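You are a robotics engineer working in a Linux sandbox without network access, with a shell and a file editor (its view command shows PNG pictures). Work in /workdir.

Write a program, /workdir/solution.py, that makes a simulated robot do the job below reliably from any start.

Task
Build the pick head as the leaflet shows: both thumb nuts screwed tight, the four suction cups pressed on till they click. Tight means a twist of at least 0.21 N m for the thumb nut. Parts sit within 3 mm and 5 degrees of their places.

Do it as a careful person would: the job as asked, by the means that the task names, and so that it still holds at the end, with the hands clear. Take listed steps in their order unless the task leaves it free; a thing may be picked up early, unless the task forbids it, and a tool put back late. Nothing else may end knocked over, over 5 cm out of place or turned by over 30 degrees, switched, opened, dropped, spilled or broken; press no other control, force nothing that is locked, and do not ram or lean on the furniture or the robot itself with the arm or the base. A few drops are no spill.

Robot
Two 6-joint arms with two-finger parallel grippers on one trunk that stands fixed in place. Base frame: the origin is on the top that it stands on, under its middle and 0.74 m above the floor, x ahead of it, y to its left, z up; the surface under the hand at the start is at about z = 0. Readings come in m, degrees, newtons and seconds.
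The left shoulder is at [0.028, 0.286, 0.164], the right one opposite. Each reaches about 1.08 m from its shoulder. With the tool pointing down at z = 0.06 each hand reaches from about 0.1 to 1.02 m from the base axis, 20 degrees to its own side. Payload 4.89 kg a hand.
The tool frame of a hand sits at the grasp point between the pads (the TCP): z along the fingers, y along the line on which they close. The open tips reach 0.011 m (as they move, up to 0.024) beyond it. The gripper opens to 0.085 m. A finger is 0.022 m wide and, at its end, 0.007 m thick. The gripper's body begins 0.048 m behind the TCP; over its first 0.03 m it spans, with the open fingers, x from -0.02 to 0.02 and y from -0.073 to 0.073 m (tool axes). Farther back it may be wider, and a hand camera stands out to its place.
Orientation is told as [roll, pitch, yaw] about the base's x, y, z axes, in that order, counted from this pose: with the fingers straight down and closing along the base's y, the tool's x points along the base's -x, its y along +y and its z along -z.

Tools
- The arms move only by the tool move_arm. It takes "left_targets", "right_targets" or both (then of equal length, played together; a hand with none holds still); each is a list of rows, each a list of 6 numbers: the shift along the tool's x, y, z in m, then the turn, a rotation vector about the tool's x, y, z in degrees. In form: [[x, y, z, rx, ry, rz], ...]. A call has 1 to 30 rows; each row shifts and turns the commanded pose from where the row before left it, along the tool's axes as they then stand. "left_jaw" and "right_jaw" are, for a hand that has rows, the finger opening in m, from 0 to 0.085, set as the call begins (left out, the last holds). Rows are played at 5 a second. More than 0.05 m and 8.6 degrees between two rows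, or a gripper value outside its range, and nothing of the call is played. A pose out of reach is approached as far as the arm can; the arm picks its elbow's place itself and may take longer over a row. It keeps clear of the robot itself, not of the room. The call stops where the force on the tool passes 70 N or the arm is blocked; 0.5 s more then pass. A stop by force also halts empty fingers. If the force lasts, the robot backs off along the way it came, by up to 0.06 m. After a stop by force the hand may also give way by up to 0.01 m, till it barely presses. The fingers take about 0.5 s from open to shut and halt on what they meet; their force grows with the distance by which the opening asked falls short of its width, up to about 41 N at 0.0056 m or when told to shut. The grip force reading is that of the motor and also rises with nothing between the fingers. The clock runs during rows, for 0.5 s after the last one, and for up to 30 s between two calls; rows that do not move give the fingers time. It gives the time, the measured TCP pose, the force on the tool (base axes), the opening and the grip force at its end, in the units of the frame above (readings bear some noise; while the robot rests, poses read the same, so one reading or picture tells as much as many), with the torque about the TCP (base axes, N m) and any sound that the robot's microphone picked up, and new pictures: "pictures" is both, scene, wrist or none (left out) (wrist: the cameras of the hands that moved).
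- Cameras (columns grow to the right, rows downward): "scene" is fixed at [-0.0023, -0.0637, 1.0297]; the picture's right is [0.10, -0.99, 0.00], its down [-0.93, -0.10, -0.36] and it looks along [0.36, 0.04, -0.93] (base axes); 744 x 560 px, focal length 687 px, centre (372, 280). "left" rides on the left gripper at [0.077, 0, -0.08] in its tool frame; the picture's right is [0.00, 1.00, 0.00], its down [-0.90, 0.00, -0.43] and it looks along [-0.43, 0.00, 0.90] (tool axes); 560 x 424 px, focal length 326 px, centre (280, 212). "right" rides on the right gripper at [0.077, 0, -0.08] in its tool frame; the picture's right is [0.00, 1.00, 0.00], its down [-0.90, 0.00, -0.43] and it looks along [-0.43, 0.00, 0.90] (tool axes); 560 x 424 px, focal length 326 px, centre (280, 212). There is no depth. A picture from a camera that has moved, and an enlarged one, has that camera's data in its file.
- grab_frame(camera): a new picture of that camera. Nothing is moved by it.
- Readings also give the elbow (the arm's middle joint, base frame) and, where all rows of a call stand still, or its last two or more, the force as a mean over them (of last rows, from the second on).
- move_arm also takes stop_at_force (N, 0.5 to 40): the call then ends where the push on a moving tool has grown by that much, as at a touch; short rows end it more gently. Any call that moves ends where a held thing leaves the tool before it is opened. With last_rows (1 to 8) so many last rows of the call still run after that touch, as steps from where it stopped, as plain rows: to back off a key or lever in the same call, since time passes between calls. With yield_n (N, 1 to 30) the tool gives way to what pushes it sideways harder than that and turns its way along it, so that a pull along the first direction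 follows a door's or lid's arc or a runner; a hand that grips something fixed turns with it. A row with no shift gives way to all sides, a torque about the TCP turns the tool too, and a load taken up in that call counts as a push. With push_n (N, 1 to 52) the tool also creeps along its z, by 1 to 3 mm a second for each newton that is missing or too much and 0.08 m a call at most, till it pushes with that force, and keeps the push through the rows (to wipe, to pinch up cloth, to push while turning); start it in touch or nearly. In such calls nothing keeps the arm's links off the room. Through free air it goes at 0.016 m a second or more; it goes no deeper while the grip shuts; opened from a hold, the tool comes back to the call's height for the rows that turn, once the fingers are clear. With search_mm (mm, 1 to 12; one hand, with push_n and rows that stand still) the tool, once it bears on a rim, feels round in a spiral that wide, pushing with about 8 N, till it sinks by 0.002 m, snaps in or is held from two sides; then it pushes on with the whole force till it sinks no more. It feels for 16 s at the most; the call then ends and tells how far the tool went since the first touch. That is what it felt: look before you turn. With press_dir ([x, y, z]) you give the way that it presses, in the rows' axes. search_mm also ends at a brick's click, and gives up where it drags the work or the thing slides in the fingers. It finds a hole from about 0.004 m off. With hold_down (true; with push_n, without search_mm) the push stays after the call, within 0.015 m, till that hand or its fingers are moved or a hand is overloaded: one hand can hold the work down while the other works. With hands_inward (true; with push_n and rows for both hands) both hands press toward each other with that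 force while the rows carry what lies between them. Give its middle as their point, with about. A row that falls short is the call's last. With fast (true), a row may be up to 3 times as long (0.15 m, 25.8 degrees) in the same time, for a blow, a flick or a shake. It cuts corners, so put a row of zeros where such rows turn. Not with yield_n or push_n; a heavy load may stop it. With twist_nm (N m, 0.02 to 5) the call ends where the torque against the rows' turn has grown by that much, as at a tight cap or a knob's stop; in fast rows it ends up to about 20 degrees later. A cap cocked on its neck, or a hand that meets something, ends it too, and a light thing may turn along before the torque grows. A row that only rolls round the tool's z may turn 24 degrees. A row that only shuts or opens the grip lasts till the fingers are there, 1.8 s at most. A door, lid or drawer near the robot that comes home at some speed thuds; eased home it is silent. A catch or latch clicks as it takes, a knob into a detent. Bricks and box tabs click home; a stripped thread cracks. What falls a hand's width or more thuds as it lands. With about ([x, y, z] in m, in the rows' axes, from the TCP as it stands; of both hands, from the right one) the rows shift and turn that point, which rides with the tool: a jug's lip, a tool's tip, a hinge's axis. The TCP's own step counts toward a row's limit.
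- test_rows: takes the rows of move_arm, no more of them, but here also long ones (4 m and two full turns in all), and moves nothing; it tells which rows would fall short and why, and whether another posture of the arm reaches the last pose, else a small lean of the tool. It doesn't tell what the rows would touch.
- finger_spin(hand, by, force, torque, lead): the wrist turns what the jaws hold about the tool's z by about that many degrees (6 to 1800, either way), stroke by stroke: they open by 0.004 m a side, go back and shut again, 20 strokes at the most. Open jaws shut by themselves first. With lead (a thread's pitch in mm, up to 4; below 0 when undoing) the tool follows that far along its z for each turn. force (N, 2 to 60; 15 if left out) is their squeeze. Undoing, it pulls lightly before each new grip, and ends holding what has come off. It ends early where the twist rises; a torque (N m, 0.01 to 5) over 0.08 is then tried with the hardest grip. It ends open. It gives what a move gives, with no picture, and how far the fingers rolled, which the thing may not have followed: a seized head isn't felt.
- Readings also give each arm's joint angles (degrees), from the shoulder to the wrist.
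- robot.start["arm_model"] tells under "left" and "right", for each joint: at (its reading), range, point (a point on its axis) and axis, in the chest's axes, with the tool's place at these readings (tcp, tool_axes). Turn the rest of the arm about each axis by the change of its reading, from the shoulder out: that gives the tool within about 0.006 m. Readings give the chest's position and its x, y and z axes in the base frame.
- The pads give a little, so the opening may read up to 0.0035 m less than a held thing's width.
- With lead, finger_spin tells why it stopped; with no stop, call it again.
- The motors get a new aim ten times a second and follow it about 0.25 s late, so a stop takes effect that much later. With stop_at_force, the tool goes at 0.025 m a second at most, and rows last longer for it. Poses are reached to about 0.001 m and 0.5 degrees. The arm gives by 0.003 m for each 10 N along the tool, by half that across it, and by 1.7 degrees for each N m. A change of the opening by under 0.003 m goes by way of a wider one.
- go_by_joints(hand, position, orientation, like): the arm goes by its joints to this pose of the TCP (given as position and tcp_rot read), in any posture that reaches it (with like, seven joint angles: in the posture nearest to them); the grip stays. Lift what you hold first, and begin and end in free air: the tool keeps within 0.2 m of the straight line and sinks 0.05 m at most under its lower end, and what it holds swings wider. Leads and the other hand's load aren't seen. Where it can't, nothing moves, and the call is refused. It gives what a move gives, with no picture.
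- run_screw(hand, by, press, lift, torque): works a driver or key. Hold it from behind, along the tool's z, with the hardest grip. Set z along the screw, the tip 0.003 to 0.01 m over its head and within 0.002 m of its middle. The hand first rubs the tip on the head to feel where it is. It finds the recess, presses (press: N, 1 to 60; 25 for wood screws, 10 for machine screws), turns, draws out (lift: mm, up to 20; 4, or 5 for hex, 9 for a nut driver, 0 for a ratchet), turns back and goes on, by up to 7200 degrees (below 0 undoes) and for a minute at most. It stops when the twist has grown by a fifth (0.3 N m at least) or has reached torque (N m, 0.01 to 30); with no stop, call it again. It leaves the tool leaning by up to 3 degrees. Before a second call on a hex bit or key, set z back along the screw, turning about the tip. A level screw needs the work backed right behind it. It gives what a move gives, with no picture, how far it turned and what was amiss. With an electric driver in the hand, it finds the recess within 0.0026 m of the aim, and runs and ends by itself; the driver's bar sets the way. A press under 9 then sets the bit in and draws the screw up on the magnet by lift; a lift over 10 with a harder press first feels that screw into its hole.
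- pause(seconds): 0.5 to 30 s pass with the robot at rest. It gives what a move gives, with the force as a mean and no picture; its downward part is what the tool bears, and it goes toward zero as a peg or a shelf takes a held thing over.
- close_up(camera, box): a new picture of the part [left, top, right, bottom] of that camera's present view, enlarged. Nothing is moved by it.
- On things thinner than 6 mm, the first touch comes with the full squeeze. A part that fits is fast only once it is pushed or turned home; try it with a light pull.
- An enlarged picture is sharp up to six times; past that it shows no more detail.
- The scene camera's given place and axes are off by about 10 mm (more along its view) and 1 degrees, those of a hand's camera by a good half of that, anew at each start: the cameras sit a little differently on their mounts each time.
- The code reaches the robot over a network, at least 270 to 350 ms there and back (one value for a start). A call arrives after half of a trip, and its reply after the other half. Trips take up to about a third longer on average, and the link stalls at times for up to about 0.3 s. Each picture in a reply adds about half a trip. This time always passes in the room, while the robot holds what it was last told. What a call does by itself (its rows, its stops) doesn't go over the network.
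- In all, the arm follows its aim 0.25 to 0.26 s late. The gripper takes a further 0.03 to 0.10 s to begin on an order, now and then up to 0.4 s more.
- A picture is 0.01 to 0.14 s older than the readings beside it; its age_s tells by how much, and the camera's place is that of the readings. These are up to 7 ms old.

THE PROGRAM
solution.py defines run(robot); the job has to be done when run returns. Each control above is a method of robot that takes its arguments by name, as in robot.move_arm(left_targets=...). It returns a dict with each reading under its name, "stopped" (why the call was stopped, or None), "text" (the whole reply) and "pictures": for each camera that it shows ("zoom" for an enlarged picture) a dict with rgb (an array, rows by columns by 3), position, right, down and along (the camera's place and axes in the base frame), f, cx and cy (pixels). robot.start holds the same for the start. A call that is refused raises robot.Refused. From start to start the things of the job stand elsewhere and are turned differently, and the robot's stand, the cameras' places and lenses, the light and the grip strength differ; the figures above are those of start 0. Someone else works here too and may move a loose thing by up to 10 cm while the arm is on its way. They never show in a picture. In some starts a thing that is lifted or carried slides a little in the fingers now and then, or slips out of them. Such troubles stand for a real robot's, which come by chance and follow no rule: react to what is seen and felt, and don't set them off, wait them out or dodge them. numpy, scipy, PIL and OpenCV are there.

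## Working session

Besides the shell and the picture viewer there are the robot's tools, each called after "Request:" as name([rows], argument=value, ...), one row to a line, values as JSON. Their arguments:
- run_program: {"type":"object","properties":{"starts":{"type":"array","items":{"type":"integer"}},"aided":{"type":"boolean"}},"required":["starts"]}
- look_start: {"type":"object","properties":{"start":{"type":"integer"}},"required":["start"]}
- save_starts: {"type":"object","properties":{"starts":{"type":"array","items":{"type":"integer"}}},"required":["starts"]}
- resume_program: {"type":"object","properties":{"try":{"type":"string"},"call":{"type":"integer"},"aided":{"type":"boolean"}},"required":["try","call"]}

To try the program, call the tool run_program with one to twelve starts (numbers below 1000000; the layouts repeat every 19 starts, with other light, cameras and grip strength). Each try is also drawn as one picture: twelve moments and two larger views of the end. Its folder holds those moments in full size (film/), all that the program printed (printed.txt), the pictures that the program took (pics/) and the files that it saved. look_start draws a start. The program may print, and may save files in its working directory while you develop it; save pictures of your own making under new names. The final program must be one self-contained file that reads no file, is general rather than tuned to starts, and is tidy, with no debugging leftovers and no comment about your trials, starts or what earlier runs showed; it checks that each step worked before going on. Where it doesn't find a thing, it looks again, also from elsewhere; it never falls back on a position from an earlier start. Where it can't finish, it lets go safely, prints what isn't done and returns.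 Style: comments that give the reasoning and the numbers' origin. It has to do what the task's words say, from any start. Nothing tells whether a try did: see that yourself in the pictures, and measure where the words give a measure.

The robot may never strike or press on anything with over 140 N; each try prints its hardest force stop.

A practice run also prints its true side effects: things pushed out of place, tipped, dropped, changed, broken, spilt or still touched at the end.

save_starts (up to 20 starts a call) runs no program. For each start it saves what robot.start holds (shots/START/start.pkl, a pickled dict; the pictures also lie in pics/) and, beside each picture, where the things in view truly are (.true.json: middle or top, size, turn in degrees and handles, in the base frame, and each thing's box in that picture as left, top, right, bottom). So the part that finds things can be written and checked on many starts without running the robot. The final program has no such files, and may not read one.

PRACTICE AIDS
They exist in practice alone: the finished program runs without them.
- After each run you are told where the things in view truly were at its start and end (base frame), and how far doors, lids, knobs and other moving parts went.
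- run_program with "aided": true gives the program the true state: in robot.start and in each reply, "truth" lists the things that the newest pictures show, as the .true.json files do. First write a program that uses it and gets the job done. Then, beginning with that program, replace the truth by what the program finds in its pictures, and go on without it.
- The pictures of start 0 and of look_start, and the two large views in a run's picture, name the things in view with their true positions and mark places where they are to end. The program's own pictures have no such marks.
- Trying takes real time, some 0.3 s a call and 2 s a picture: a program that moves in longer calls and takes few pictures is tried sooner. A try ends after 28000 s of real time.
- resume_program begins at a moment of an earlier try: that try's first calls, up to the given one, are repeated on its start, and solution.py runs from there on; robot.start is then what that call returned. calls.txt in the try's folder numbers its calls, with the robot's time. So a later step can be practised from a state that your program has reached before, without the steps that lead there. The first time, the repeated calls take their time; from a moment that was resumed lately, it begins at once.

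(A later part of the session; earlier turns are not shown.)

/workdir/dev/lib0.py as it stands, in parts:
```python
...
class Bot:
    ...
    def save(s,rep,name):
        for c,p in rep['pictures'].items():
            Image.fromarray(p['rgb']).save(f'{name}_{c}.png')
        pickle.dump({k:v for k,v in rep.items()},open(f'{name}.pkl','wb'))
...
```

Request:
run_program(starts=[0], aided=true)

```text
start 0: the program ran to its end; ended at 18 s after 15 calls; force stops 0; side effects: none; picture: runs/002_start0/film.png
truly, at the start (base frame, m): guide bush middle [0.195, 0.002, 0.014], turned 56.0 degrees; nozzle stem middle [0.228, 0.29, 0.029], turned -147.0 degrees; guide bush middle [0.178, 0.147, 0.014], turned -33.0 degrees; nozzle stem middle [0.5, 0.159, 0.029], turned 69.0 degrees; guide bush middle [0.303, 0.293, 0.014], turned 41.0 degrees; nozzle stem middle [0.114, 0.036, 0.029], turned 57.0 degrees; guide bush middle [0.45, 0.153, 0.014], turned -39.0 degrees; nozzle stem middle [0.395, 0.142, 0.029], turned -65.0 degrees; keeper plate middle [0.409, -0.023, 0.018], turned -81.0 degrees; suction cup middle [0.425, -0.208, 0.009], turned -87.0 degrees; suction cup middle [0.417, -0.247, 0.009], turned 72.0 degrees; suction cup middle [0.35, -0.049, 0.009], turned -101.0 degrees; suction cup middle [0.377, -0.175, 0.009], turned 146.0 degrees; thumb nut middle [0.201, -0.318, 0.007], turned -75.0 degrees; thumb nut middle [0.425, -0.375, 0.007], turned 33.0 degrees; leaflet middle [0.616, -0.109, 0.133], turned -94.0 degrees
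truly, at the end (base frame, m): guide bush middle [0.195, 0.002, 0.014], turned 56.0 degrees; guide bush middle [0.178, 0.147, 0.014], turned -33.0 degrees; nozzle stem middle [0.5, 0.159, 0.029], turned 69.0 degrees; nozzle stem middle [0.114, 0.036, 0.029], turned 57.0 degrees; guide bush middle [0.45, 0.153, 0.014], turned -39.0 degrees; nozzle stem middle [0.395, 0.142, 0.029], turned -65.0 degrees; keeper plate middle [0.409, -0.023, 0.018], turned -81.0 degrees; suction cup middle [0.425, -0.208, 0.009], turned -87.0 degrees; suction cup middle [0.417, -0.247, 0.009], turned 72.0 degrees; suction cup middle [0.35, -0.049, 0.009], turned -101.0 degrees; suction cup middle [0.377, -0.175, 0.009], turned 146.0 degrees; thumb nut middle [0.201, -0.318, 0.007], turned -75.0 degrees; thumb nut middle [0.425, -0.375, 0.007], turned 33.0 degrees; nozzle rack middle [0.295, 0.15, 0.016], turned -90.0 degrees; plate rest middle [0.409, -0.023, 0.007], turned -81.0 degrees; heat sink middle [0.343, 0.36, 0.018], turned -90.0 degrees
e reaches the last pose from here)', 'left hand would fall short': 'row 1 (row 1: joint 3 at its end (1 is at the shoulder); short by 0.347 m and 0.0 degrees; no clear posture reaches the last pose from here)', 'truth': [{'name': 'guide bush', 'centre': [0.195, 0.002, 0.014], 'size': [0.022, 0.021, 0.027], 'yaw': 56.0, 'tilt': 0, 'foot_top_z': [0.0, 0.027]}, {'name': 'nozzle stem', 'centre': [0.228, 0.29, 0.029], 'size': [0.018, 0.018, 0.058], 'yaw': -147.0, 'tilt': 0, 'foot_top_z': [0.0, 0.059]}, {'name': 'guide bush', 'centre': [0.178, 0.147, 0.014], 'size': [0.022, 0.021, 0.027], 'yaw': -33.0, 'tilt': 0, 'foot_top_z': [0.0, 0.027]}, {'name': 'nozzle stem', 'centre': [0.5, 0.159, 0.029], 'size': [0.018, 0.018, 0.058], 'yaw': 69.0, 'tilt': 0,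 'foot_top_z': [0.0, 0.059]}, {'name': 'guide bush', 'centre': [0.303, 0.293, 0.014], 'size': [0.022, 0.021, 0.027], 'yaw': 41.0, 'tilt': 0, 'foot_top_z': [0.0, 0.027]}, {'name': 'nozzle stem', 'centre': [0.114, 0.036, 0.029], 'size': [0.018, 0.018, 0.058], 'yaw': 57.0, 'tilt': 0, 'foot_top_z': [0.0, 0.059]}, {'name': 'guide bush', 'centre': [0.45, 0.153, 0.014], 'size': [0.022, 0.021, 0.027], 'yaw': -39.0, 'tilt': 0, 'foot_top_z': [0.0, 0.027]}, {'name': 'nozzle stem', 'centre': [0.395, 0.142, 0.029], 'size': [0.018, 0.018, 0.058], 'yaw': -65.0, 'tilt': 0, 'foot_top_z': [0.0, 0.059]}, {'name': 'keeper plate', 'centre': [0.409, -0.023, 0.018], 'size': [0.23, 0.03, 0.008], 'yaw': -81.0, 'tilt': 0, 'foot_top_z': [0.014, 0.022]}, {'name': 'suction cup', 'centre': [0.425, -0.208, 0.009], 'size': [0.017, 0.017, 0.018], 'yaw': -87.0, 'tilt': 0, 'foot_top_z': [0.0, 0.018]}, {'name': 'suction cup', 'centre': [0.417, -0.247, 0.009], 'size': [0.017, 0.017, 0.018], 'yaw': 72.0, 'tilt': 0, 'foot_top_z': [0.0, 0.018]}, {'name': 'suction cup', 'centre': [0.35, -0.049, 0.009], 'size': [0.017, 0.017, 0.018], 'yaw': -101.0, 'tilt': 0, 'foot_top_z': [0.0, 0.018]}, {'name': 'suction cup', 'centre': [0.377, -0.175, 0.009], 'size': [0.017, 0.017, 0.018], 'yaw': 146.0, 'tilt': 0, 'foot_top_z': [0.0, 0.018]}, {'name': 'thumb nut', 'centre': [0.201, -0.318, 0.007], 'size': [0.028, 0.028, 0.014], 'yaw': -75.0, 'tilt': 0, 'foot_top_z': [0.0, 0.014]}, {'name': 'thumb nut', 'centre': [0.425, -0.375, 0.007], 'size': [0.028, 0.028, 0.014], 'yaw': 33.0, 'tilt': 0, 'foot_top_z': [0.0, 0.014]}, {'name': 'nozzle rack', 'centre': [0.295, 0.15, 0.016], 'size': [0.172, 0.096, 0.032], 'yaw': -90.0, 'tilt': 0, 'foot_top_z': [0.0, 0.032]}], 'pictures': {}}
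```

```bash
cd /workdir/runs/002_start0; ls -R . | head -80; cut -c1-600 printed.txt | grep -v truth | head -120; cat calls.txt | cut -c1-200
```

```text
.:
body.pkl
body_zoom.png
calls.txt
film
film.png
leaf.pkl
leaf1.pkl
leaf1_zoom.png
leaf2.pkl
leaf2_zoom.png
leaf3.pkl
leaf3_zoom.png
leaf4.pkl
leaf4_zoom.png
leaf_zoom.png
pics
printed.txt
solution.py
w1.pkl
w1_right.png
w1z.pkl
w1z_zoom.png
w2.pkl
w2_left.png

./film:
00_0s.png
01_0s.png
02_6s.png
03_6s.png
04_6s.png
05_12s.png
06_12s.png
07_17s.png
08_17s.png
09_17s.png
10_18s.png
11_18s.png

./pics:
000_left.json
000_left.png
000_right.json
000_right.png
000_scene.json
000_scene.png
002_zoom.json
002_zoom.png
003_zoom.json
003_zoom.png
004_zoom.json
004_zoom.png
005_zoom.json
005_zoom.png
006_zoom.json
006_zoom.png
008_zoom.json
008_zoom.png
009_right.json
009_right.png
010_zoom.json
010_zoom.png
015_left.json
015_left.png
/workdir/runs/002_start0 ['.link', 'solution.py', 'printed.txt', 'pics']
go right [ 0.35 -0.4   0.35] -> [0.3515, -0.3997, 0.3506] [0.2, -0.3, 0.0] F [0.8, 0.1, 0.2] op 0.0853 0.0 t 1.7 None
time_s: 1.7
left_position: [0.5344, 0.171, 0.3475]
left_tcp_rot: [0.0, 0.0, 0.0]
left_wrist_force: [-0.4, -0.5, -0.2]
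left_wrist_torque: [0.03, -0.03, 0.0]
left_opening: 0.0852
left_finger_force: 0.0
left_joint angles: [13.2, 3.6, 0.0, 86.2, 89.8, 90.0, 13.2]
left_elbow: [0.0854, 0.4062, 0.5893]
right_position: [0.3515, -0.3997, 0.3506]
right_tcp_rot: [0.2, -0.3, 0.0]
right_wrist_force: [0.8, 0.1, 0.2]
right_wrist_torque: [0.02, -0.01, -0.02]
right_opening: 0.0853
right_finger_force: 0.0
right_joint angles: [-23.6, -32.4, 0.0, 112.2, 80.0, 89.7, -23.6]
right_elbow: [-0.1461, -0.3234, 0.5212]
right joints allow a turn about the tool's z of: [190.0, -150.0]
chest position: [0.0001, 0.0002, 0.1638]
chest axes: [[1.0, -0.0001, 0.0], [0.0001, 1.0, 0.0], [0.0, 0.0, 1.0]]
2.43 times; it has an f, cx and cy of its own {'position': array([-0.0023, -0.0637,  1.0297]), 'right': array([ 0.1027, -0.9947,  0.    ]), 'down': array([-0.929 , -0.096 , -0.3574]), 'along': array([ 0.3555,  0.0367, -0.9339]), 'f': 1672.8, 'cx': 206.4, 'cy': 657.4, 'age_s': 0.043, 'rgb': (560, 744, 3)}
go right [ 0.3  -0.08  0.14] -> [0.2982, -0.079, 0.1388] [-0.6, 0.3, -0.1] F [-0.4, -0.6, 0.0] op 0.0853 0.0 t 9.3 None
time_s: 9.3
left_position: [0.5343, 0.1711, 0.3475]
left_tcp_rot: [0.0, 0.0, 0.0]
left_wrist_force: [-0.1, -0.5, 0.6]
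left_wrist_torque: [0.02, 0.0, 0.02]
left_opening: 0.0852
left_finger_force: 0.1
left_joint angles: [13.2, 3.6, 0.0, 86.2, 89.8, 90.0, 13.2]
left_elbow: [0.0854, 0.4062, 0.5893]
right_position: [0.2982, -0.079, 0.1388]
right_tcp_rot: [-0.6, 0.3, -0.1]
right_wrist_force: [-0.4, -0.6, 0.0]
right_wrist_torque: [-0.04, 0.02, -0.02]
right_opening: 0.0853
right_finger_force: 0.0
right_joint angles: [36.5, -5.0, 0.0, 126.6, 121.0, 90.3, 36.5]
right_elbow: [0.0272, -0.4356, 0.585]
right joints allow a turn about the tool's z of: [130.0, -210.0]
chest position: [0.0001, 0.0002, 0.1638]
chest axes: [[1.0, 0.0001, 0.0], [-0.0001, 1.0, 0.0], [0.0, 0.0, 1.0]]
{'position': array([ 0.2216, -0.0786,  0.2183]), 'right': array([ 8.0e-04,  1.0e+00, -4.5e-03]), 'down': array([0.9048, 0.0012, 0.426 ]), 'along': array([ 0.426 , -0.0044, -0.9047]), 'f': 653.0, 'cx': 280.0, 'cy': 304.0, 'age_s': 0.053, 'rgb': (424, 560, 3)}
go right [ 0.3  -0.08  0.25] -> [0.2981, -0.0819, 0.2486] [0.5, -0.1, 0.0] F [0.2, -0.2, 0.0] op 0.0853 0.0 t 11.7 None
go right [ 0.3  -0.3   0.25] -> [0.3003, -0.301, 0.2531] [0.4, -0.2, 0.1] F [1.1, 0.8, 0.5] op 0.0853 0.1 t 13.5 None
go left [0.35 0.15 0.25] -> [0.3508, 0.1502, 0.2484] [0.0, -0.2, 0.0] F [-0.2, 0.9, 0.0] op 0.0852 0.0 t 15.3 None
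go left [0.35 0.15 0.12] -> [0.3486, 0.1488, 0.1209] [-0.2, -29.9, 0.3] F [0.4, -0.3, 0.1] op 0.0852 0.0 t 17.1 None
every row is in reach
1 1.7 s move_arm
2 2.0 s close_up
3 2.7 s close_up
4 3.6 s close_up
5 4.4 s close_up
6 5.3 s close_up
7 6.0 s close_up
8 9.3 s move_arm
9 9.9 s close_up
10 11.7 s move_arm
11 13.5 s move_arm
12 15.3 s move_arm
13 17.1 s move_arm
14 17.7 s test_rows
15 18.0 s test_rows
```

```bash
cd /workdir/runs/002_start0; cat > /workdir/dev/mont.py <<'E'
import sys
from PIL import Image
# mont.py out cols scale files...
out,cols,sc=sys.argv[1],int(sys.argv[2]),float(sys.argv[3])
ims=[Image.open(f).convert('RGB') for f in sys.argv[4:]]
ims=[i.resize((int(i.width*sc),int(i.height*sc)),Image.LANCZOS) if sc!=1 else i for i in ims]
w=max(i.width for i in ims);h=max(i.height for i in ims)
W=Image.new('RGB',(w*cols,h*((len(ims)+cols-1)//cols)))
for j,i in enumerate(ims): W.paste(i,((j%cols)*w,(j//cols)*h))
W.save(out)
E
python3 /workdir/dev/mont.py /workdir/pics/m.png 2 1 leaf1_zoom.png leaf2_zoom.png leaf3_zoom.png leaf4_zoom.png; python3 /workdir/dev/mont.py /workdir/pics/m2.png 2 1 body_zoom.png w1_right.png w1z_zoom.png w2_left.png
```

```text
(no output)
```

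View /workdir/pics/m.png

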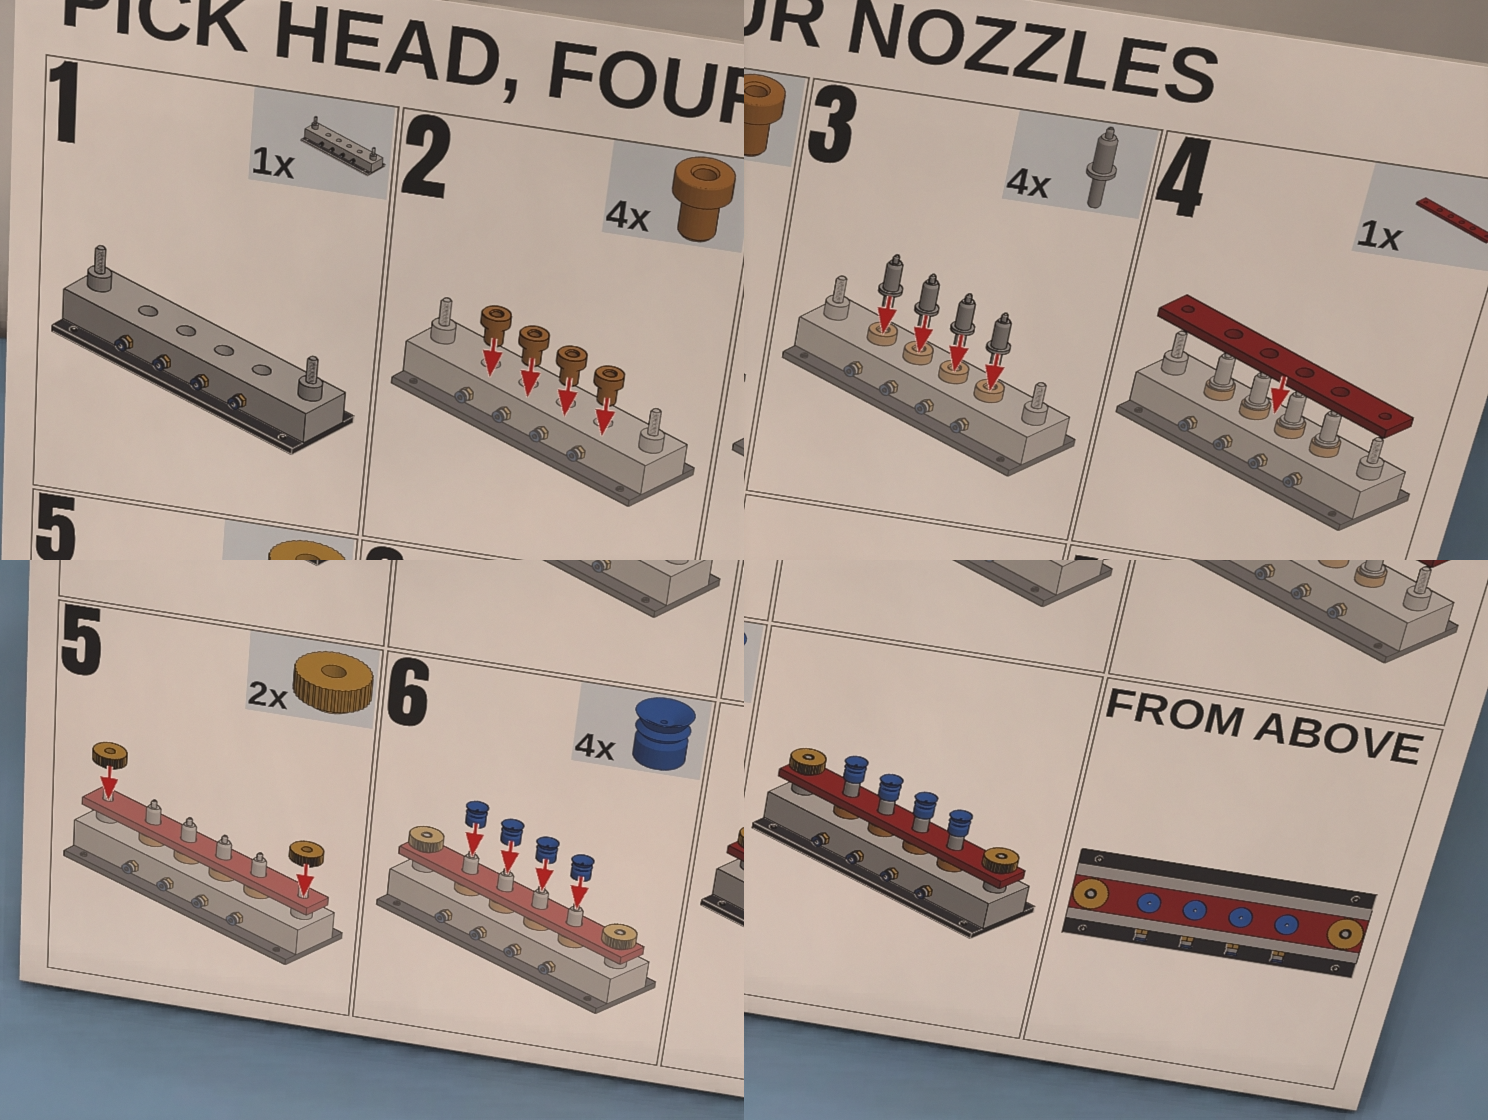

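View /workdir/pics/m2.png

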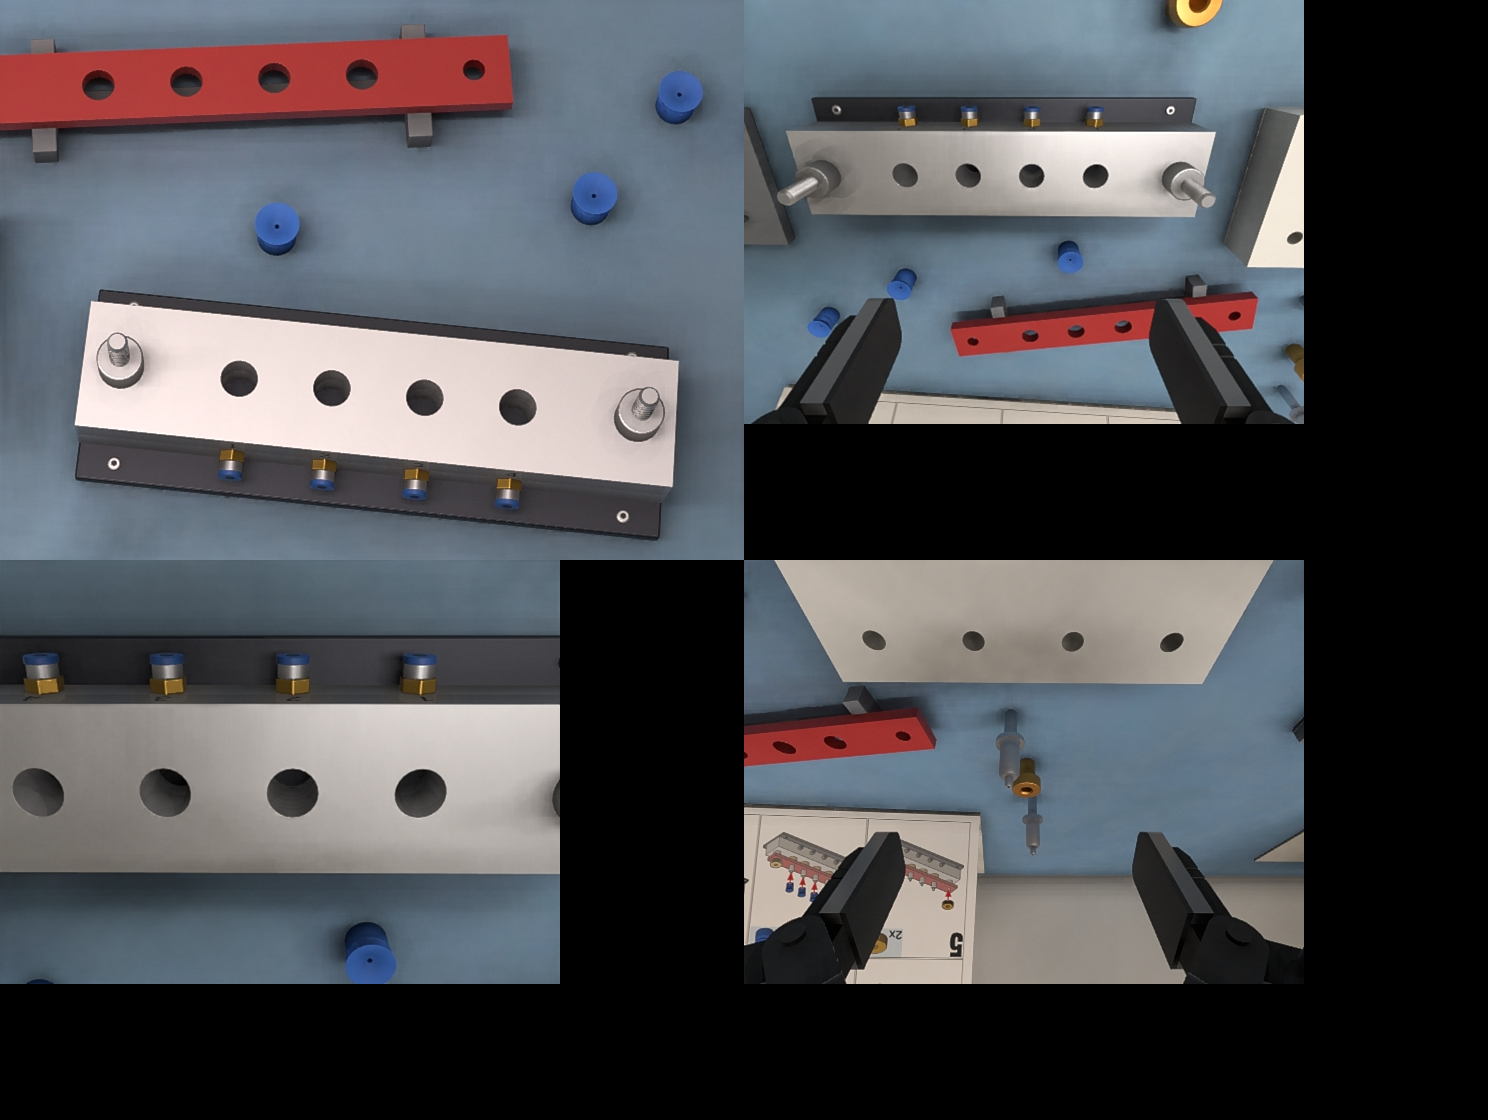

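```bash
cd /workdir; cat > dev/lib1.py <<'E'
import numpy as np, math, pickle, time
from scipy.spatial.transform import Rotation as Rot
from PIL import Image
R0=np.diag([-1.,1.,-1.])
def rpy2R(r): return Rot.from_euler('xyz',r,degrees=True).as_matrix()@R0
def R2rpy(R): return Rot.from_matrix(R@R0.T).as_euler('xyz',degrees=True)
class Bot:
    def __init__(s,robot):
        s.r=robot; s.last=robot.start; s.n=0
        s.cmd={h:s.pose(h) for h in('left','right')}
    def pose(s,h): return np.array(s.last[h+'_position']), rpy2R(s.last[h+'_tcp_rot'])
    def rows(s,h,p,R,step=0.045,ang=8):
        p0,Ra=s.cmd[h]
        rv=Rot.from_matrix(Ra.T@R).as_rotvec()
        n=max(1,math.ceil(np.linalg.norm(p-p0)/step),math.ceil(np.degrees(np.linalg.norm(rv))/ang))
        out=[];Rc=Ra
        for i in range(n):
            out.append([*map(float,Rc.T@(p-p0)/n),*map(float,np.degrees(rv)/n)])
            Rc=Rc@Rot.from_rotvec(rv/n).as_matrix()
        return out
    def rep(s,h,tag=''):
        l=s.last; p,R=s.cmd[h]
        print(tag,h,np.round(p,4),'err',np.round((np.array(l[h+'_position'])-p)*1000,1),np.round(np.degrees(Rot.from_matrix(rpy2R(l[h+'_tcp_rot'])@R.T).as_rotvec()),2),'F',l[h+'_wrist_force'],'op',l[h+'_opening'],l[h+'_finger_force'],'t',l['time_s'],l['stopped'])
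    def go(s,h,p,rpy=(0,0,0),jaw=None,step=0.045,hold=0,**k):
        R=rpy2R(rpy) if np.ndim(rpy)==1 else rpy
        p=np.array(p,float)
        rows=s.rows(h,p,R,step)+[[0.]*6]*hold
        while rows:
            a={h+'_targets':rows[:30]}; rows=rows[30:]
            if jaw is not None: a[h+'_jaw']=jaw
            s.last=s.r.move_arm(**a,**k)
        s.cmd[h]=(p,R)
        s.rep(h,'go')
        return s.last
    def pause(s,h,t):
        s.last=s.r.pause(seconds=t); s.rep(h,'pause')
    def save(s,rep,name):
        for c,p in rep['pictures'].items():
            Image.fromarray(p['rgb']).save(f'{name}_{c}.png')
        pickle.dump({k:v for k,v in rep.items()},open(f'{name}.pkl','wb'))
    def shot(s,c,name):
        rep=s.r.grab_frame(camera=c); s.save(rep,name); return rep['pictures'][c]
    def zoom(s,c,box,name):
        rep=s.r.close_up(camera=c,box=[int(b) for b in box]); s.save(rep,name); return rep
    def zoomat(s,c,P,half,name):
        p,R=s.pose(c); C=p+R@[0.077,0,-0.08]; d=R.T@(np.array(P)-C)
        z=d@[-0.4305,0,0.9026]; u=280+326.5*d[1]/z; v=212+326.5*(d@[-0.9026,0,-0.4305])/z
        w=half*326.5/z
        return s.zoom(c,[max(0,u-w*1.32),max(0,v-w),min(560,u+w*1.32),min(424,v+w)],name)
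def aim(P,dist,pitch,yaw):
    R=rpy2R([0,pitch,yaw]); C=np.array(P)-dist*R@[-0.4305,0,0.9026]
    return C-R@[0.077,0,-0.08],R
E
cat dev/lib1.py > solution.py; cat >> solution.py <<'E'
def run(robot):
    b=Bot(robot)
    b.go('left',[0.40,0.45,0.35])
    h='right'
    b.go(h,[0.33,-0.08,0.30])
    b.go(h,[0.30,-0.08,0.14])
    for i in range(3): b.pause(h,0.5)
    b.pause(h,2)
    p=np.array([0.30,-0.08,0.14])
    for d in ([.001,0,0],[.001,0,0],[.001,0,0],[-.001,0,0],[-.001,0,0],[-.001,0,0],[0,.001,0],[0,.001,0],[0,-.001,0],[0,-.001,0],[0,0,.001],[0,0,.001],[0,0,-.001],[0,0,-.001],[.0003,0,0],[.0003,0,0],[-.0003,0,0],[-.0003,0,0]):
        p=p+d; b.go(h,p)
    b.pause(h,1)
    B=np.array([0.285,-0.08,0.035])
    i=0
    for h in('right','left'):
        for (dist,pitch,yaw) in [(0.2,0,0),(0.25,25,0),(0.2,10,45),(0.2,10,90),(0.3,10,60),(0.2,10,-45),(0.2,10,-90),(0.22,-15,0)]:
            p,R=aim(B,dist,pitch,yaw)
            b.go(h,p,R,hold=3,pictures='wrist'); b.save(b.last,f'cal{i}'); i+=1
        b.go(h,[0.33,-0.08,0.30])
        if h=='right':
            for n,P in (('nut',[0.425,-0.375,0.007]),('cup',[0.417,-0.247,0.009])):
                p,R=aim(P,0.2,-35,-30 if n=='nut' else 0)
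                p[2]=max(p[2],0.11)
                b.go(h,p+[0,0,0.05],R); b.go(h,p,R,hold=3); b.zoomat(h,P,0.018,n)
            b.go(h,[0.35,-0.45,0.35])
            b.go('left',[0.33,-0.08,0.30])
    for n,P,s in (('stem',[0.395,0.142,0.029],0.036),('bush',[0.45,0.153,0.014],0.02)):
        p,R=aim(P,0.22,-35,-20 if n=='stem' else -30)
        p[2]=max(p[2],0.12)
        b.go(h,p+[0,0,0.05],R); b.go(h,p,R,hold=3); b.zoomat(h,P,s,n)
    P=[0.285,0.02,0.05]
    p,R=aim(P,0.22,-25,-70); p[2]=max(p[2],0.13); b.go(h,p+[0,0,0.05],R); b.go(h,p,R,hold=3); b.zoomat(h,P,0.03,'stud')
    b.go(h,[0.35,0.3,0.25])
    for j in (0.085,0.06,0.04,0.028,0.02,0.012,0.0):
        b.go(h,[0.35,0.3,0.25],jaw=j,hold=3,pictures='wrist'); b.save(b.last,f'jaw{int(j*1000)}')
E
```

```text
(no output)
```

Request:
run_program(starts=[0])

```text
start 0: the program ran to its end; ended at 130 s after 69 calls; force stops 0; side effects: none; picture: runs/003_start0/film.png
truly, at the start (base frame, m): guide bush middle [0.195, 0.002, 0.014], turned 56.0 degrees; nozzle stem middle [0.228, 0.29, 0.029], turned -147.0 degrees; guide bush middle [0.178, 0.147, 0.014], turned -33.0 degrees; nozzle stem middle [0.5, 0.159, 0.029], turned 69.0 degrees; guide bush middle [0.303, 0.293, 0.014], turned 41.0 degrees; nozzle stem middle [0.114, 0.036, 0.029], turned 57.0 degrees; guide bush middle [0.45, 0.153, 0.014], turned -39.0 degrees; nozzle stem middle [0.395, 0.142, 0.029], turned -65.0 degrees; keeper plate middle [0.409, -0.023, 0.018], turned -81.0 degrees; suction cup middle [0.425, -0.208, 0.009], turned -87.0 degrees; suction cup middle [0.417, -0.247, 0.009], turned 72.0 degrees; suction cup middle [0.35, -0.049, 0.009], turned -101.0 degrees; suction cup middle [0.377, -0.175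, 0.009], turned 146.0 degrees; thumb nut middle [0.201, -0.318, 0.007], turned -75.0 degrees; thumb nut middle [0.425, -0.375, 0.007], turned 33.0 degrees; leaflet middle [0.616, -0.109, 0.133], turned -94.0 degrees
truly, at the end (base frame, m): guide bush middle [0.195, 0.002, 0.014], turned 56.0 degrees; nozzle stem middle [0.228, 0.29, 0.029], turned -147.0 degrees; guide bush middle [0.178, 0.147, 0.014], turned -33.0 degrees; nozzle stem middle [0.5, 0.159, 0.029], turned 69.0 degrees; guide bush middle [0.303, 0.293, 0.014], turned 41.0 degrees; nozzle stem middle [0.114, 0.036, 0.029], turned 57.0 degrees; guide bush middle [0.45, 0.153, 0.014], turned -39.0 degrees; nozzle stem middle [0.395, 0.142, 0.029], turned -65.0 degrees; keeper plate middle [0.409, -0.023, 0.018], turned -81.0 degrees; suction cup middle [0.425, -0.208, 0.009], turned -87.0 degrees; suction cup middle [0.417, -0.247, 0.009], turned 72.0 degrees; suction cup middle [0.35, -0.049, 0.009], turned -101.0 degrees; suction cup middle [0.377, -0.175, 0.009], turned 146.0 degrees; thumb nut middle [0.425, -0.375, 0.007], turned 33.0 degrees; red plug-in card middle [0.39, 0.378, 0.028], turned 0.0 degrees; heat sink middle [0.343, 0.36, 0.018], turned -90.0 degrees
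99] err [ 0.6 -0.5 -1. ] [ 0.09 -0.1  -0.04] F [-0.5, 0.5, -0.7] op 0.0852 0.0 t 76.7 None
go left [ 0.291  -0.074   0.1356] err [ 1.1 -0.4  0.4] [ 0.  -0.   0.2] F [0.8, 0.0, -0.8] op 0.0852 0.1 t 79.6 None
go left [ 0.285  -0.0715  0.1356] err [ 1.6  0.  -0.5] [ 0.1  -0.1  -0.18] F [-0.8, 1.6, -0.3] op 0.0852 0.0 t 82.5 None
go left [ 0.2759 -0.0958  0.2319] err [ 0.8 -2.4 -0.8] [0.1  0.17 0.07] F [-0.2, 0.6, 0.3] op 0.0852 0.0 t 85.2 None
go left [ 0.291  -0.086   0.1356] err [-0.3 -1.  -0.8] [-0.07  0.21 -0.27] F [-0.1, 0.0, -1.1] op 0.0852 0.2 t 89.7 None
go left [ 0.285  -0.0885  0.1356] err [ 1.1 -0.5 -0.5] [-0.1   0.2   0.23] F [0.2, 0.4, 0.8] op 0.0852 0.0 t 92.7 None
go left [ 0.2372 -0.08    0.1449] err [-0.   0.2 -0.5] [-0.29 -0.    0.02] F [0.5, -1.3, -0.5] op 0.0852 0.1 t 96.9 None
go left [ 0.33 -0.08  0.3 ] err [-1.1 -0.9 -0.4] [-0.2  0.2 -0.2] F [0.5, 0.1, 0.4] op 0.0852 0.0 t 99.2 None
go left [0.3175 0.1702 0.17  ] err [ 0.7  0.6 -1.7] [-0.23  0.08  0.03] F [0.6, 1.0, 0.5] op 0.0852 0.1 t 101.3 None
go left [0.3175 0.1702 0.12  ] err [ 2.2 -0.6 -1.2] [-0.04  0.12  0.14] F [0.1, 0.2, -0.3] op 0.0852 0.0 t 103.1 None
go left [0.3785 0.1943 0.17  ] err [ 3.5  0.6 -0.2] [ 0.15  0.26 -0.4 ] F [0.2, -0.7, -0.1] op 0.0852 0.1 t 105.0 None
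go left [0.3785 0.1943 0.12  ] err [ 1.5  0.5 -1.1] [ 0.1   0.17 -0.3 ] F [0.3, -0.6, -0.2] op 0.0852 0.0 t 106.7 None
go left [0.2624 0.0822 0.2   ] err [-0.7 -1.   0. ] [ 0.19  0.07 -0.2 ] F [-0.1, -0.2, 0.4] op 0.0852 0.1 t 109.4 None
go left [0.2624 0.0822 0.15  ] err [ 0.6 -0.9  0. ] [ 0.06  0.12 -0.14] F [0.3, 1.1, 0.1] op 0.0852 0.0 t 111.2 None
go left [0.35 0.3  0.25] err [ 2.8 -0.4 -1.7] [-0.2 -0.   0.1] F [0.7, 0.7, 0.7] op 0.0852 0.0 t 114.6 None
go left [0.35 0.3  0.25] err [ 2.8 -0.7 -1.8] [-0.  -0.1 -0.1] F [0.4, -0.6, -0.1] op 0.0852 0.1 t 116.2 None
go left [0.35 0.3  0.25] err [ 2.8 -0.7 -1.8] [-0.  -0.1 -0.1] F [0.8, 0.0, 0.6] op 0.0606 0.0 t 118.3 None
go left [0.35 0.3  0.25] err [ 2.8 -0.7 -1.9] [-0.  -0.1 -0.1] F [1.1, 1.0, -1.4] op 0.0404 0.0 t 120.5 None
go left [0.35 0.3  0.25] err [ 2.8 -0.7 -1.9] [-0.  -0.1 -0.1] F [-0.2, 0.5, -0.4] op 0.0285 0.1 t 122.7 None
go left [0.35 0.3  0.25] err [ 2.8 -0.7 -1.9] [-0.1 -0.1 -0.1] F [-0.3, 0.0, 0.3] op 0.0204 0.0 t 124.9 None
go left [0.35 0.3  0.25] err [ 2.8 -0.7 -2. ] [-0.1 -0.1 -0.1] F [0.6, -0.9, 0.2] op 0.0122 0.1 t 127.1 None
go left [0.35 0.3  0.25] err [ 2.8 -0.8 -2. ] [-0.1 -0.1 -0.1] F [-0.2, 0.8, -0.3] op 0.0002 30.3 t 129.3 None
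```

```bash
cd /workdir/runs/003_start0; head -42 printed.txt | cut -c1-130; python3 /workdir/dev/mont.py /workdir/pics/m.png 3 1 nut_zoom.png cup_zoom.png stem_zoom.png bush_zoom.png stud_zoom.png jaw20_left.png
```

```text
go left [0.4  0.45 0.35] err [ 0.1 -0.3 -2.1] [-0.3 -0.2 -0. ] F [-0.2, 0.8, -0.4] op 0.0852 0.0 t 2.1 None
go right [ 0.33 -0.08  0.3 ] err [ 0.9 -0.5 -0.6] [-0.2 -0.2 -0. ] F [-0.1, 0.4, 0.1] op 0.0853 0.0 t 4.1 None
go right [ 0.3  -0.08  0.14] err [-0.1 -0.9 -0.9] [-0.1  0.1  0. ] F [-0.2, 0.4, 0.0] op 0.0853 0.1 t 5.7 None
pause right [ 0.3  -0.08  0.14] err [ 0.4 -0.9 -0.4] [0. 0. 0.] F [0.1, -0.3, 0.2] op 0.0853 0.1 t 7.0 None
pause right [ 0.3  -0.08  0.14] err [ 0.4 -0.9 -0.5] [0. 0. 0.] F [0.2, -0.4, 0.1] op 0.0853 0.1 t 8.3 None
pause right [ 0.3  -0.08  0.14] err [ 0.4 -0.9 -0.5] [0. 0. 0.] F [-0.6, -1.2, -0.3] op 0.0853 0.0 t 9.6 None
pause right [ 0.3  -0.08  0.14] err [ 0.4 -0.9 -0.4] [0. 0. 0.] F [-0.1, 0.7, 0.1] op 0.0853 0.1 t 12.3 None
go right [ 0.301 -0.08   0.14 ] err [-0.6 -0.9 -0.5] [0. 0. 0.] F [0.4, -1.8, 0.2] op 0.0853 0.0 t 13.3 None
go right [ 0.302 -0.08   0.14 ] err [-0.8  0.2 -0.4] [0. 0. 0.] F [0.1, 0.2, -0.6] op 0.0853 0.0 t 14.3 None
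go right [ 0.303 -0.08   0.14 ] err [-0.5  0.6 -0.2] [0. 0. 0.] F [-0.2, 0.1, -0.5] op 0.0853 0.1 t 15.3 None
go right [ 0.302 -0.08   0.14 ] err [-0.5 -0.8 -0.5] [0. 0. 0.] F [0.5, -0.1, -0.2] op 0.0853 0.0 t 16.3 None
go right [ 0.301 -0.08   0.14 ] err [-0.3 -0.7 -0.6] [0. 0. 0.] F [1.5, -0.7, -0.8] op 0.0853 0.1 t 17.3 None
go right [ 0.3  -0.08  0.14] err [-0.7  0.1  0.6] [0. 0. 0.] F [0.4, 0.1, -0.3] op 0.0853 0.1 t 18.3 None
go right [ 0.3   -0.079  0.14 ] err [0.5 0.1 0.5] [0. 0. 0.] F [0.2, -0.4, 0.3] op 0.0853 0.0 t 19.3 None
go right [ 0.3   -0.078  0.14 ] err [-0.4  0.  -0.2] [0. 0. 0.] F [-0.2, -0.5, 0.4] op 0.0853 0.0 t 20.3 None
go right [ 0.3   -0.079  0.14 ] err [ 0.  -0.2 -0.2] [0. 0. 0.] F [0.7, -0.6, -0.4] op 0.0853 0.1 t 21.3 None
go right [ 0.3  -0.08  0.14] err [ 0.  -0.1 -0.4] [0. 0. 0.] F [0.0, 0.2, -0.3] op 0.0853 0.1 t 22.2 None
go right [ 0.3   -0.08   0.141] err [ 0.2 -0.1 -0.2] [0. 0. 0.] F [0.8, 1.2, -0.1] op 0.0853 0.1 t 23.2 None
go right [ 0.3   -0.08   0.142] err [ 0.  -0.3 -0.3] [0. 0. 0.] F [0.2, 0.1, -0.4] op 0.0853 0.0 t 24.2 None
go right [ 0.3   -0.08   0.141] err [-0.1  0.9 -0.5] [0. 0. 0.] F [-0.5, 0.0, 0.2] op 0.0853 0.1 t 25.2 None
go right [ 0.3  -0.08  0.14] err [-0.2  0.5 -0.1] [0. 0. 0.] F [-0.3, -0.5, 1.3] op 0.0853 0.1 t 26.2 None
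go right [ 0.3003 -0.08    0.14  ] err [-0.5  0.5  0.1] [0. 0. 0.] F [1.1, 0.5, -0.1] op 0.0853 0.0 t 27.2 None
go right [ 0.3006 -0.08    0.14  ] err [-0.8  0.5  0. ] [0. 0. 0.] F [0.3, 0.1, 0.6] op 0.0853 0.3 t 28.2 None
go right [ 0.3003 -0.08    0.14  ] err [-0.5  0.5  0. ] [0. 0. 0.] F [0.0, -0.4, 0.2] op 0.0853 0.0 t 29.2 None
go right [ 0.3  -0.08  0.14] err [-0.2  0.5  0. ] [0. 0. 0.] F [0.4, -0.4, -0.1] op 0.0853 0.0 t 30.2 None
pause right [ 0.3  -0.08  0.14] err [-0.2  0.5  0. ] [0. 0. 0.] F [-0.2, -0.4, -0.5] op 0.0853 0.1 t 32.0 None
go right [ 0.2759 -0.08    0.1355] err [ 0.5  0.9 -0.1] [0. 0. 0.] F [0.2, -0.6, 0.8] op 0.0853 0.1 t 33.6 None
go right [ 0.3188 -0.08    0.1799] err [-0.2 -0.1  0.6] [ 0.  -0.1  0. ] F [0.5, 0.1, 1.2] op 0.0853 0.0 t 36.2 None
go right [ 0.291  -0.074   0.1356] err [-0.5  0.6  0.4] [-0.07 -0.07  0.02] F [-0.1, 0.2, -0.2] op 0.0853 0.1 t 39.3 None
go right [ 0.285  -0.0715  0.1356] err [-0.2  1.5 -0.5] [ 0.  -0.  -0.2] F [0.4, 0.2, 0.0] op 0.0853 0.1 t 42.2 None
go right [ 0.2759 -0.0958  0.2319] err [ 0.4  0.2 -0.7] [ 0.12 -0.19 -0.18] F [-0.2, 0.5, 0.4] op 0.0853 0.1 t 44.7 None
go right [ 0.291  -0.086   0.1356] err [-0.3  0.8 -0.2] [ 0.21  0.21 -0.  ] F [0.3, -0.4, -1.1] op 0.0853 0.0 t 49.4 None
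go right [ 0.285  -0.0885  0.1356] err [ 0.4  0.3 -0.1] [ 0.1 -0.  -0. ] F [-0.7, 0.4, -0.1] op 0.0853 0.2 t 52.3 None
go right [ 0.2372 -0.08    0.1449] err [-0.7  0.7 -0.8] [ 0.   0.  -0.1] F [-0.4, -0.2, 0.4] op 0.0853 0.2 t 56.5 None
go right [ 0.33 -0.08  0.3 ] err [-1.5  0.3  0.1] [ 0.1  0.1 -0.1] F [0.5, -0.4, -0.2] op 0.0853 0.1 t 58.6 None
go right [ 0.3686 -0.3424  0.16  ] err [-1.3  1.6 -1.6] [0.27 0.31 0.06] F [0.5, 0.0, -0.2] op 0.0853 0.1 t 60.9 None
go right [ 0.3686 -0.3424  0.11  ] err [-0.7  0.   8.3] [0.03 0.21 0.04] F [0.1, 0.4, -0.4] op 0.0853 0.0 t 62.0 None
go right [ 0.3519 -0.247   0.16  ] err [-0.8  1.5  9.7] [-0.08 -0.1  -0.06] F [0.5, 0.9, 0.4] op 0.0853 0.0 t 64.4 None
go right [ 0.3519 -0.247   0.11  ] err [-0.4  1.4 20.7] [-0.08 -0.1  -0.16] F [-0.1, -0.1, -0.2] op 0.0853 0.0 t 65.6 None
go right [ 0.35 -0.45  0.35] err [-0.6  2.3 19.8] [ 0.3 -0.2  0. ] F [-0.5, -0.5, -1.1] op 0.0853 0.0 t 68.7 None
go left [ 0.33 -0.08  0.3 ] err [ 0.4 -3.9 -2.6] [0.1 0.  0. ] F [0.4, -0.4, -0.5] op 0.0852 0.1 t 72.0 None
go left [ 0.2759 -0.08    0.1355] err [ 2.4 -0.2 -0.6] [0. 0. 0.] F [0.1, 0.4, 0.9] op 0.0852 0.0 t 74.2 None
```

View /workdir/pics/m.png

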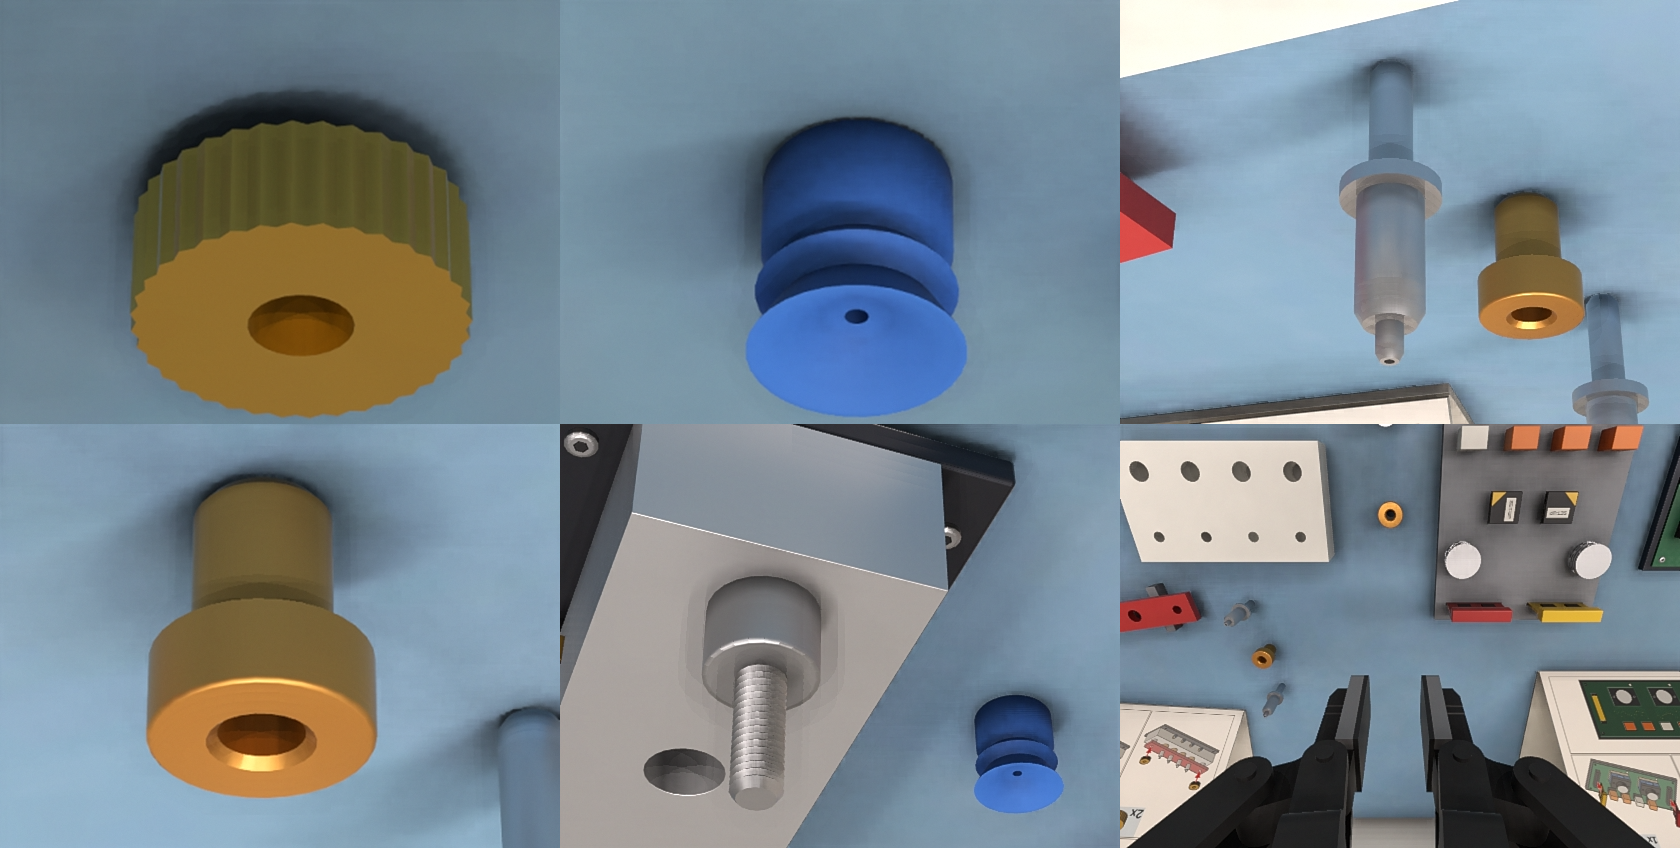

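```bash
cd /workdir; cat > dev/t1.py <<'E'
import pickle,numpy as np,sys
sys.path.insert(0,'dev')
from lib1 import *
np.set_printoptions(precision=4,suppress=True,linewidth=150)
for i in range(16):
    d=pickle.load(open(f'runs/003_start0/cal{i}.pkl','rb'))
    h=list(d['pictures'])[0]; p=d['pictures'][h]
    R=rpy2R(d[h+'_tcp_rot']); t=np.array(d[h+'_position'])
    print(h,R.T@(p['position']-t)*1000,R.T@p['right'],R.T@p['along'],p['f'],d[h+'_joint angles'])
for s in range(1,6):
    d=pickle.load(open(f'shots/{s}/start.pkl','rb'))
    for h in('left','right'):
        p=d['pictures'][h];R=rpy2R(d[h+'_tcp_rot']); t=np.array(d[h+'_position'])
        print(s,h,R.T@(p['position']-t)*1000,R.T@p['right'],R.T@p['along'])
E
python3 dev/t1.py; cd runs/003_start0; python3 /workdir/dev/mont.py /workdir/pics/m.png 4 0.7 cal[0-7]_right.png
```

```text
right [ 76.8   0.3 -79.6] [0.0004 1.     0.0004] [-0.4306 -0.0002  0.9026] 326.5 [38.2, -6.9, 0.0, 129.0, 122.1, 90.0, 38.2]
right [ 76.6583   0.3    -79.4053] [0.0009 1.     0.0015] [-0.4312 -0.001   0.9022] 326.5 [27.6, 3.0, 0.0, 109.5, 90.2, 78.8, 25.4]
right [ 76.6639   0.568  -79.6994] [0.0001 1.     0.0004] [-0.4297 -0.0003  0.903 ] 326.5 [38.4, 0.1, 0.0, 120.2, 110.3, 91.2, -6.5]
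right [ 76.4548  -0.0147 -79.4305] [-0.0008  1.      0.001 ] [-0.4295 -0.0012  0.903 ] 326.5 [42.9, -0.3, 0.0, 121.6, 114.4, 97.3, -46.4]
right [ 76.9254  -0.1497 -79.669 ] [0.0007 1.     0.0001] [-0.4303  0.0002  0.9027] 326.5 [38.6, -9.3, 0.0, 113.8, 95.3, 93.6, -21.0]
right [ 77.0105   0.3536 -79.3084] [-0.0001  1.     -0.0001] [-0.4314  0.0001  0.9021] 326.5 [29.8, -7.4, 0.0, 129.3, 119.3, 80.1, 74.6]
right [ 77.3348   0.1    -79.4696] [-0.0003  1.     -0.0008] [-0.431   0.0005  0.9024] 326.5 [30.7, -11.6, 0.0, 135.0, 128.6, 81.4, 121.1]
right [ 76.844    0.5345 -79.4975] [0.0012 1.     0.0007] [-0.4298 -0.0002  0.9029] 326.5 [49.6, -12.3, 0.0, 136.1, 133.6, 101.4, 48.7]
left [ 76.4   0.  -81. ] [0.0003 1.     0.0011] [-0.4306 -0.0009  0.9026] 326.5 [52.2, 12.6, 0.0, 108.4, 121.0, 90.0, 52.2]
left [ 76.8429  -0.1591 -80.7533] [0.0001 1.     0.001 ] [-0.4307 -0.0009  0.9024] 326.5 [41.7, 19.2, 0.0, 90.8, 90.9, 73.8, 38.9]
left [ 76.8748  -0.6333 -80.8796] [0.0007 1.     0.0003] [-0.4297 -0.      0.903 ] 326.5 [46.0, 11.3, 0.0, 110.5, 122.1, 80.0, 91.3]
left [ 77.1643  -0.358  -80.9379] [0.0001 1.     0.0003] [-0.4291 -0.0003  0.9033] 326.5 [47.9, 8.7, 0.0, 116.1, 132.3, 83.4, 138.1]
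left [ 76.8624  -0.8028 -80.7835] [0.0004 1.     0.0005] [-0.4294 -0.0003  0.9031] 326.5 [49.2, 6.6, 0.0, 101.6, 111.3, 80.5, 109.6]
left [ 76.6509   0.1751 -80.7098] [0.0001 1.     0.0002] [-0.4313 -0.0001  0.9021] 326.5 [51.1, 18.3, 0.0, 98.6, 106.9, 88.8, 5.7]
left [ 77.0469   0.4342 -80.8594] [-0.0006  1.      0.0003] [-0.4308 -0.0005  0.9025] 326.5 [54.6, 18.2, 0.0, 99.1, 109.1, 95.5, -34.9]
left [ 76.1393  -0.459  -80.9638] [-0.0002  1.     -0.    ] [-0.4304 -0.0001  0.9027] 326.5 [61.9, 9.4, 0.0, 114.4, 131.2, 103.1, 61.1]
1 left [ 76.3   0.2 -81.2] [0.0019 1.     0.0013] [-0.4295 -0.0004  0.9031]
1 right [ 77.1      0.3389 -79.5995] [0.0015 1.     0.0011] [-0.4304 -0.0005  0.9026]
2 left [ 76.9   0.5 -81.2] [ 0.0005  1.     -0.0003] [-0.4313  0.0004  0.9022]
2 right [ 77.6     -0.0611 -79.6002] [ 0.0008  1.     -0.0002] [-0.4304  0.0005  0.9027]
3 left [ 77.   -0.3 -80.8] [0.0007 1.     0.0017] [-0.4293 -0.0013  0.9031]
3 right [ 76.7   0.  -79.9] [0.0008 1.     0.0012] [-0.4298 -0.0007  0.9029]
4 left [ 76.7   0.2 -80.6] [0.0014 1.     0.0027] [-0.4294 -0.0017  0.9031]
4 right [ 77.3001   0.0349 -79.8   ] [0.0003 1.     0.0025] [-0.4295 -0.0021  0.9031]
5 left [ 76.3  -0.4 -80.8] [ 0.0005  1.     -0.0011] [-0.43    0.0012  0.9028]
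5 right [ 76.9   0.1 -79.7] [ 0.0004  1.     -0.0014] [-0.4304  0.0014  0.9026]
```

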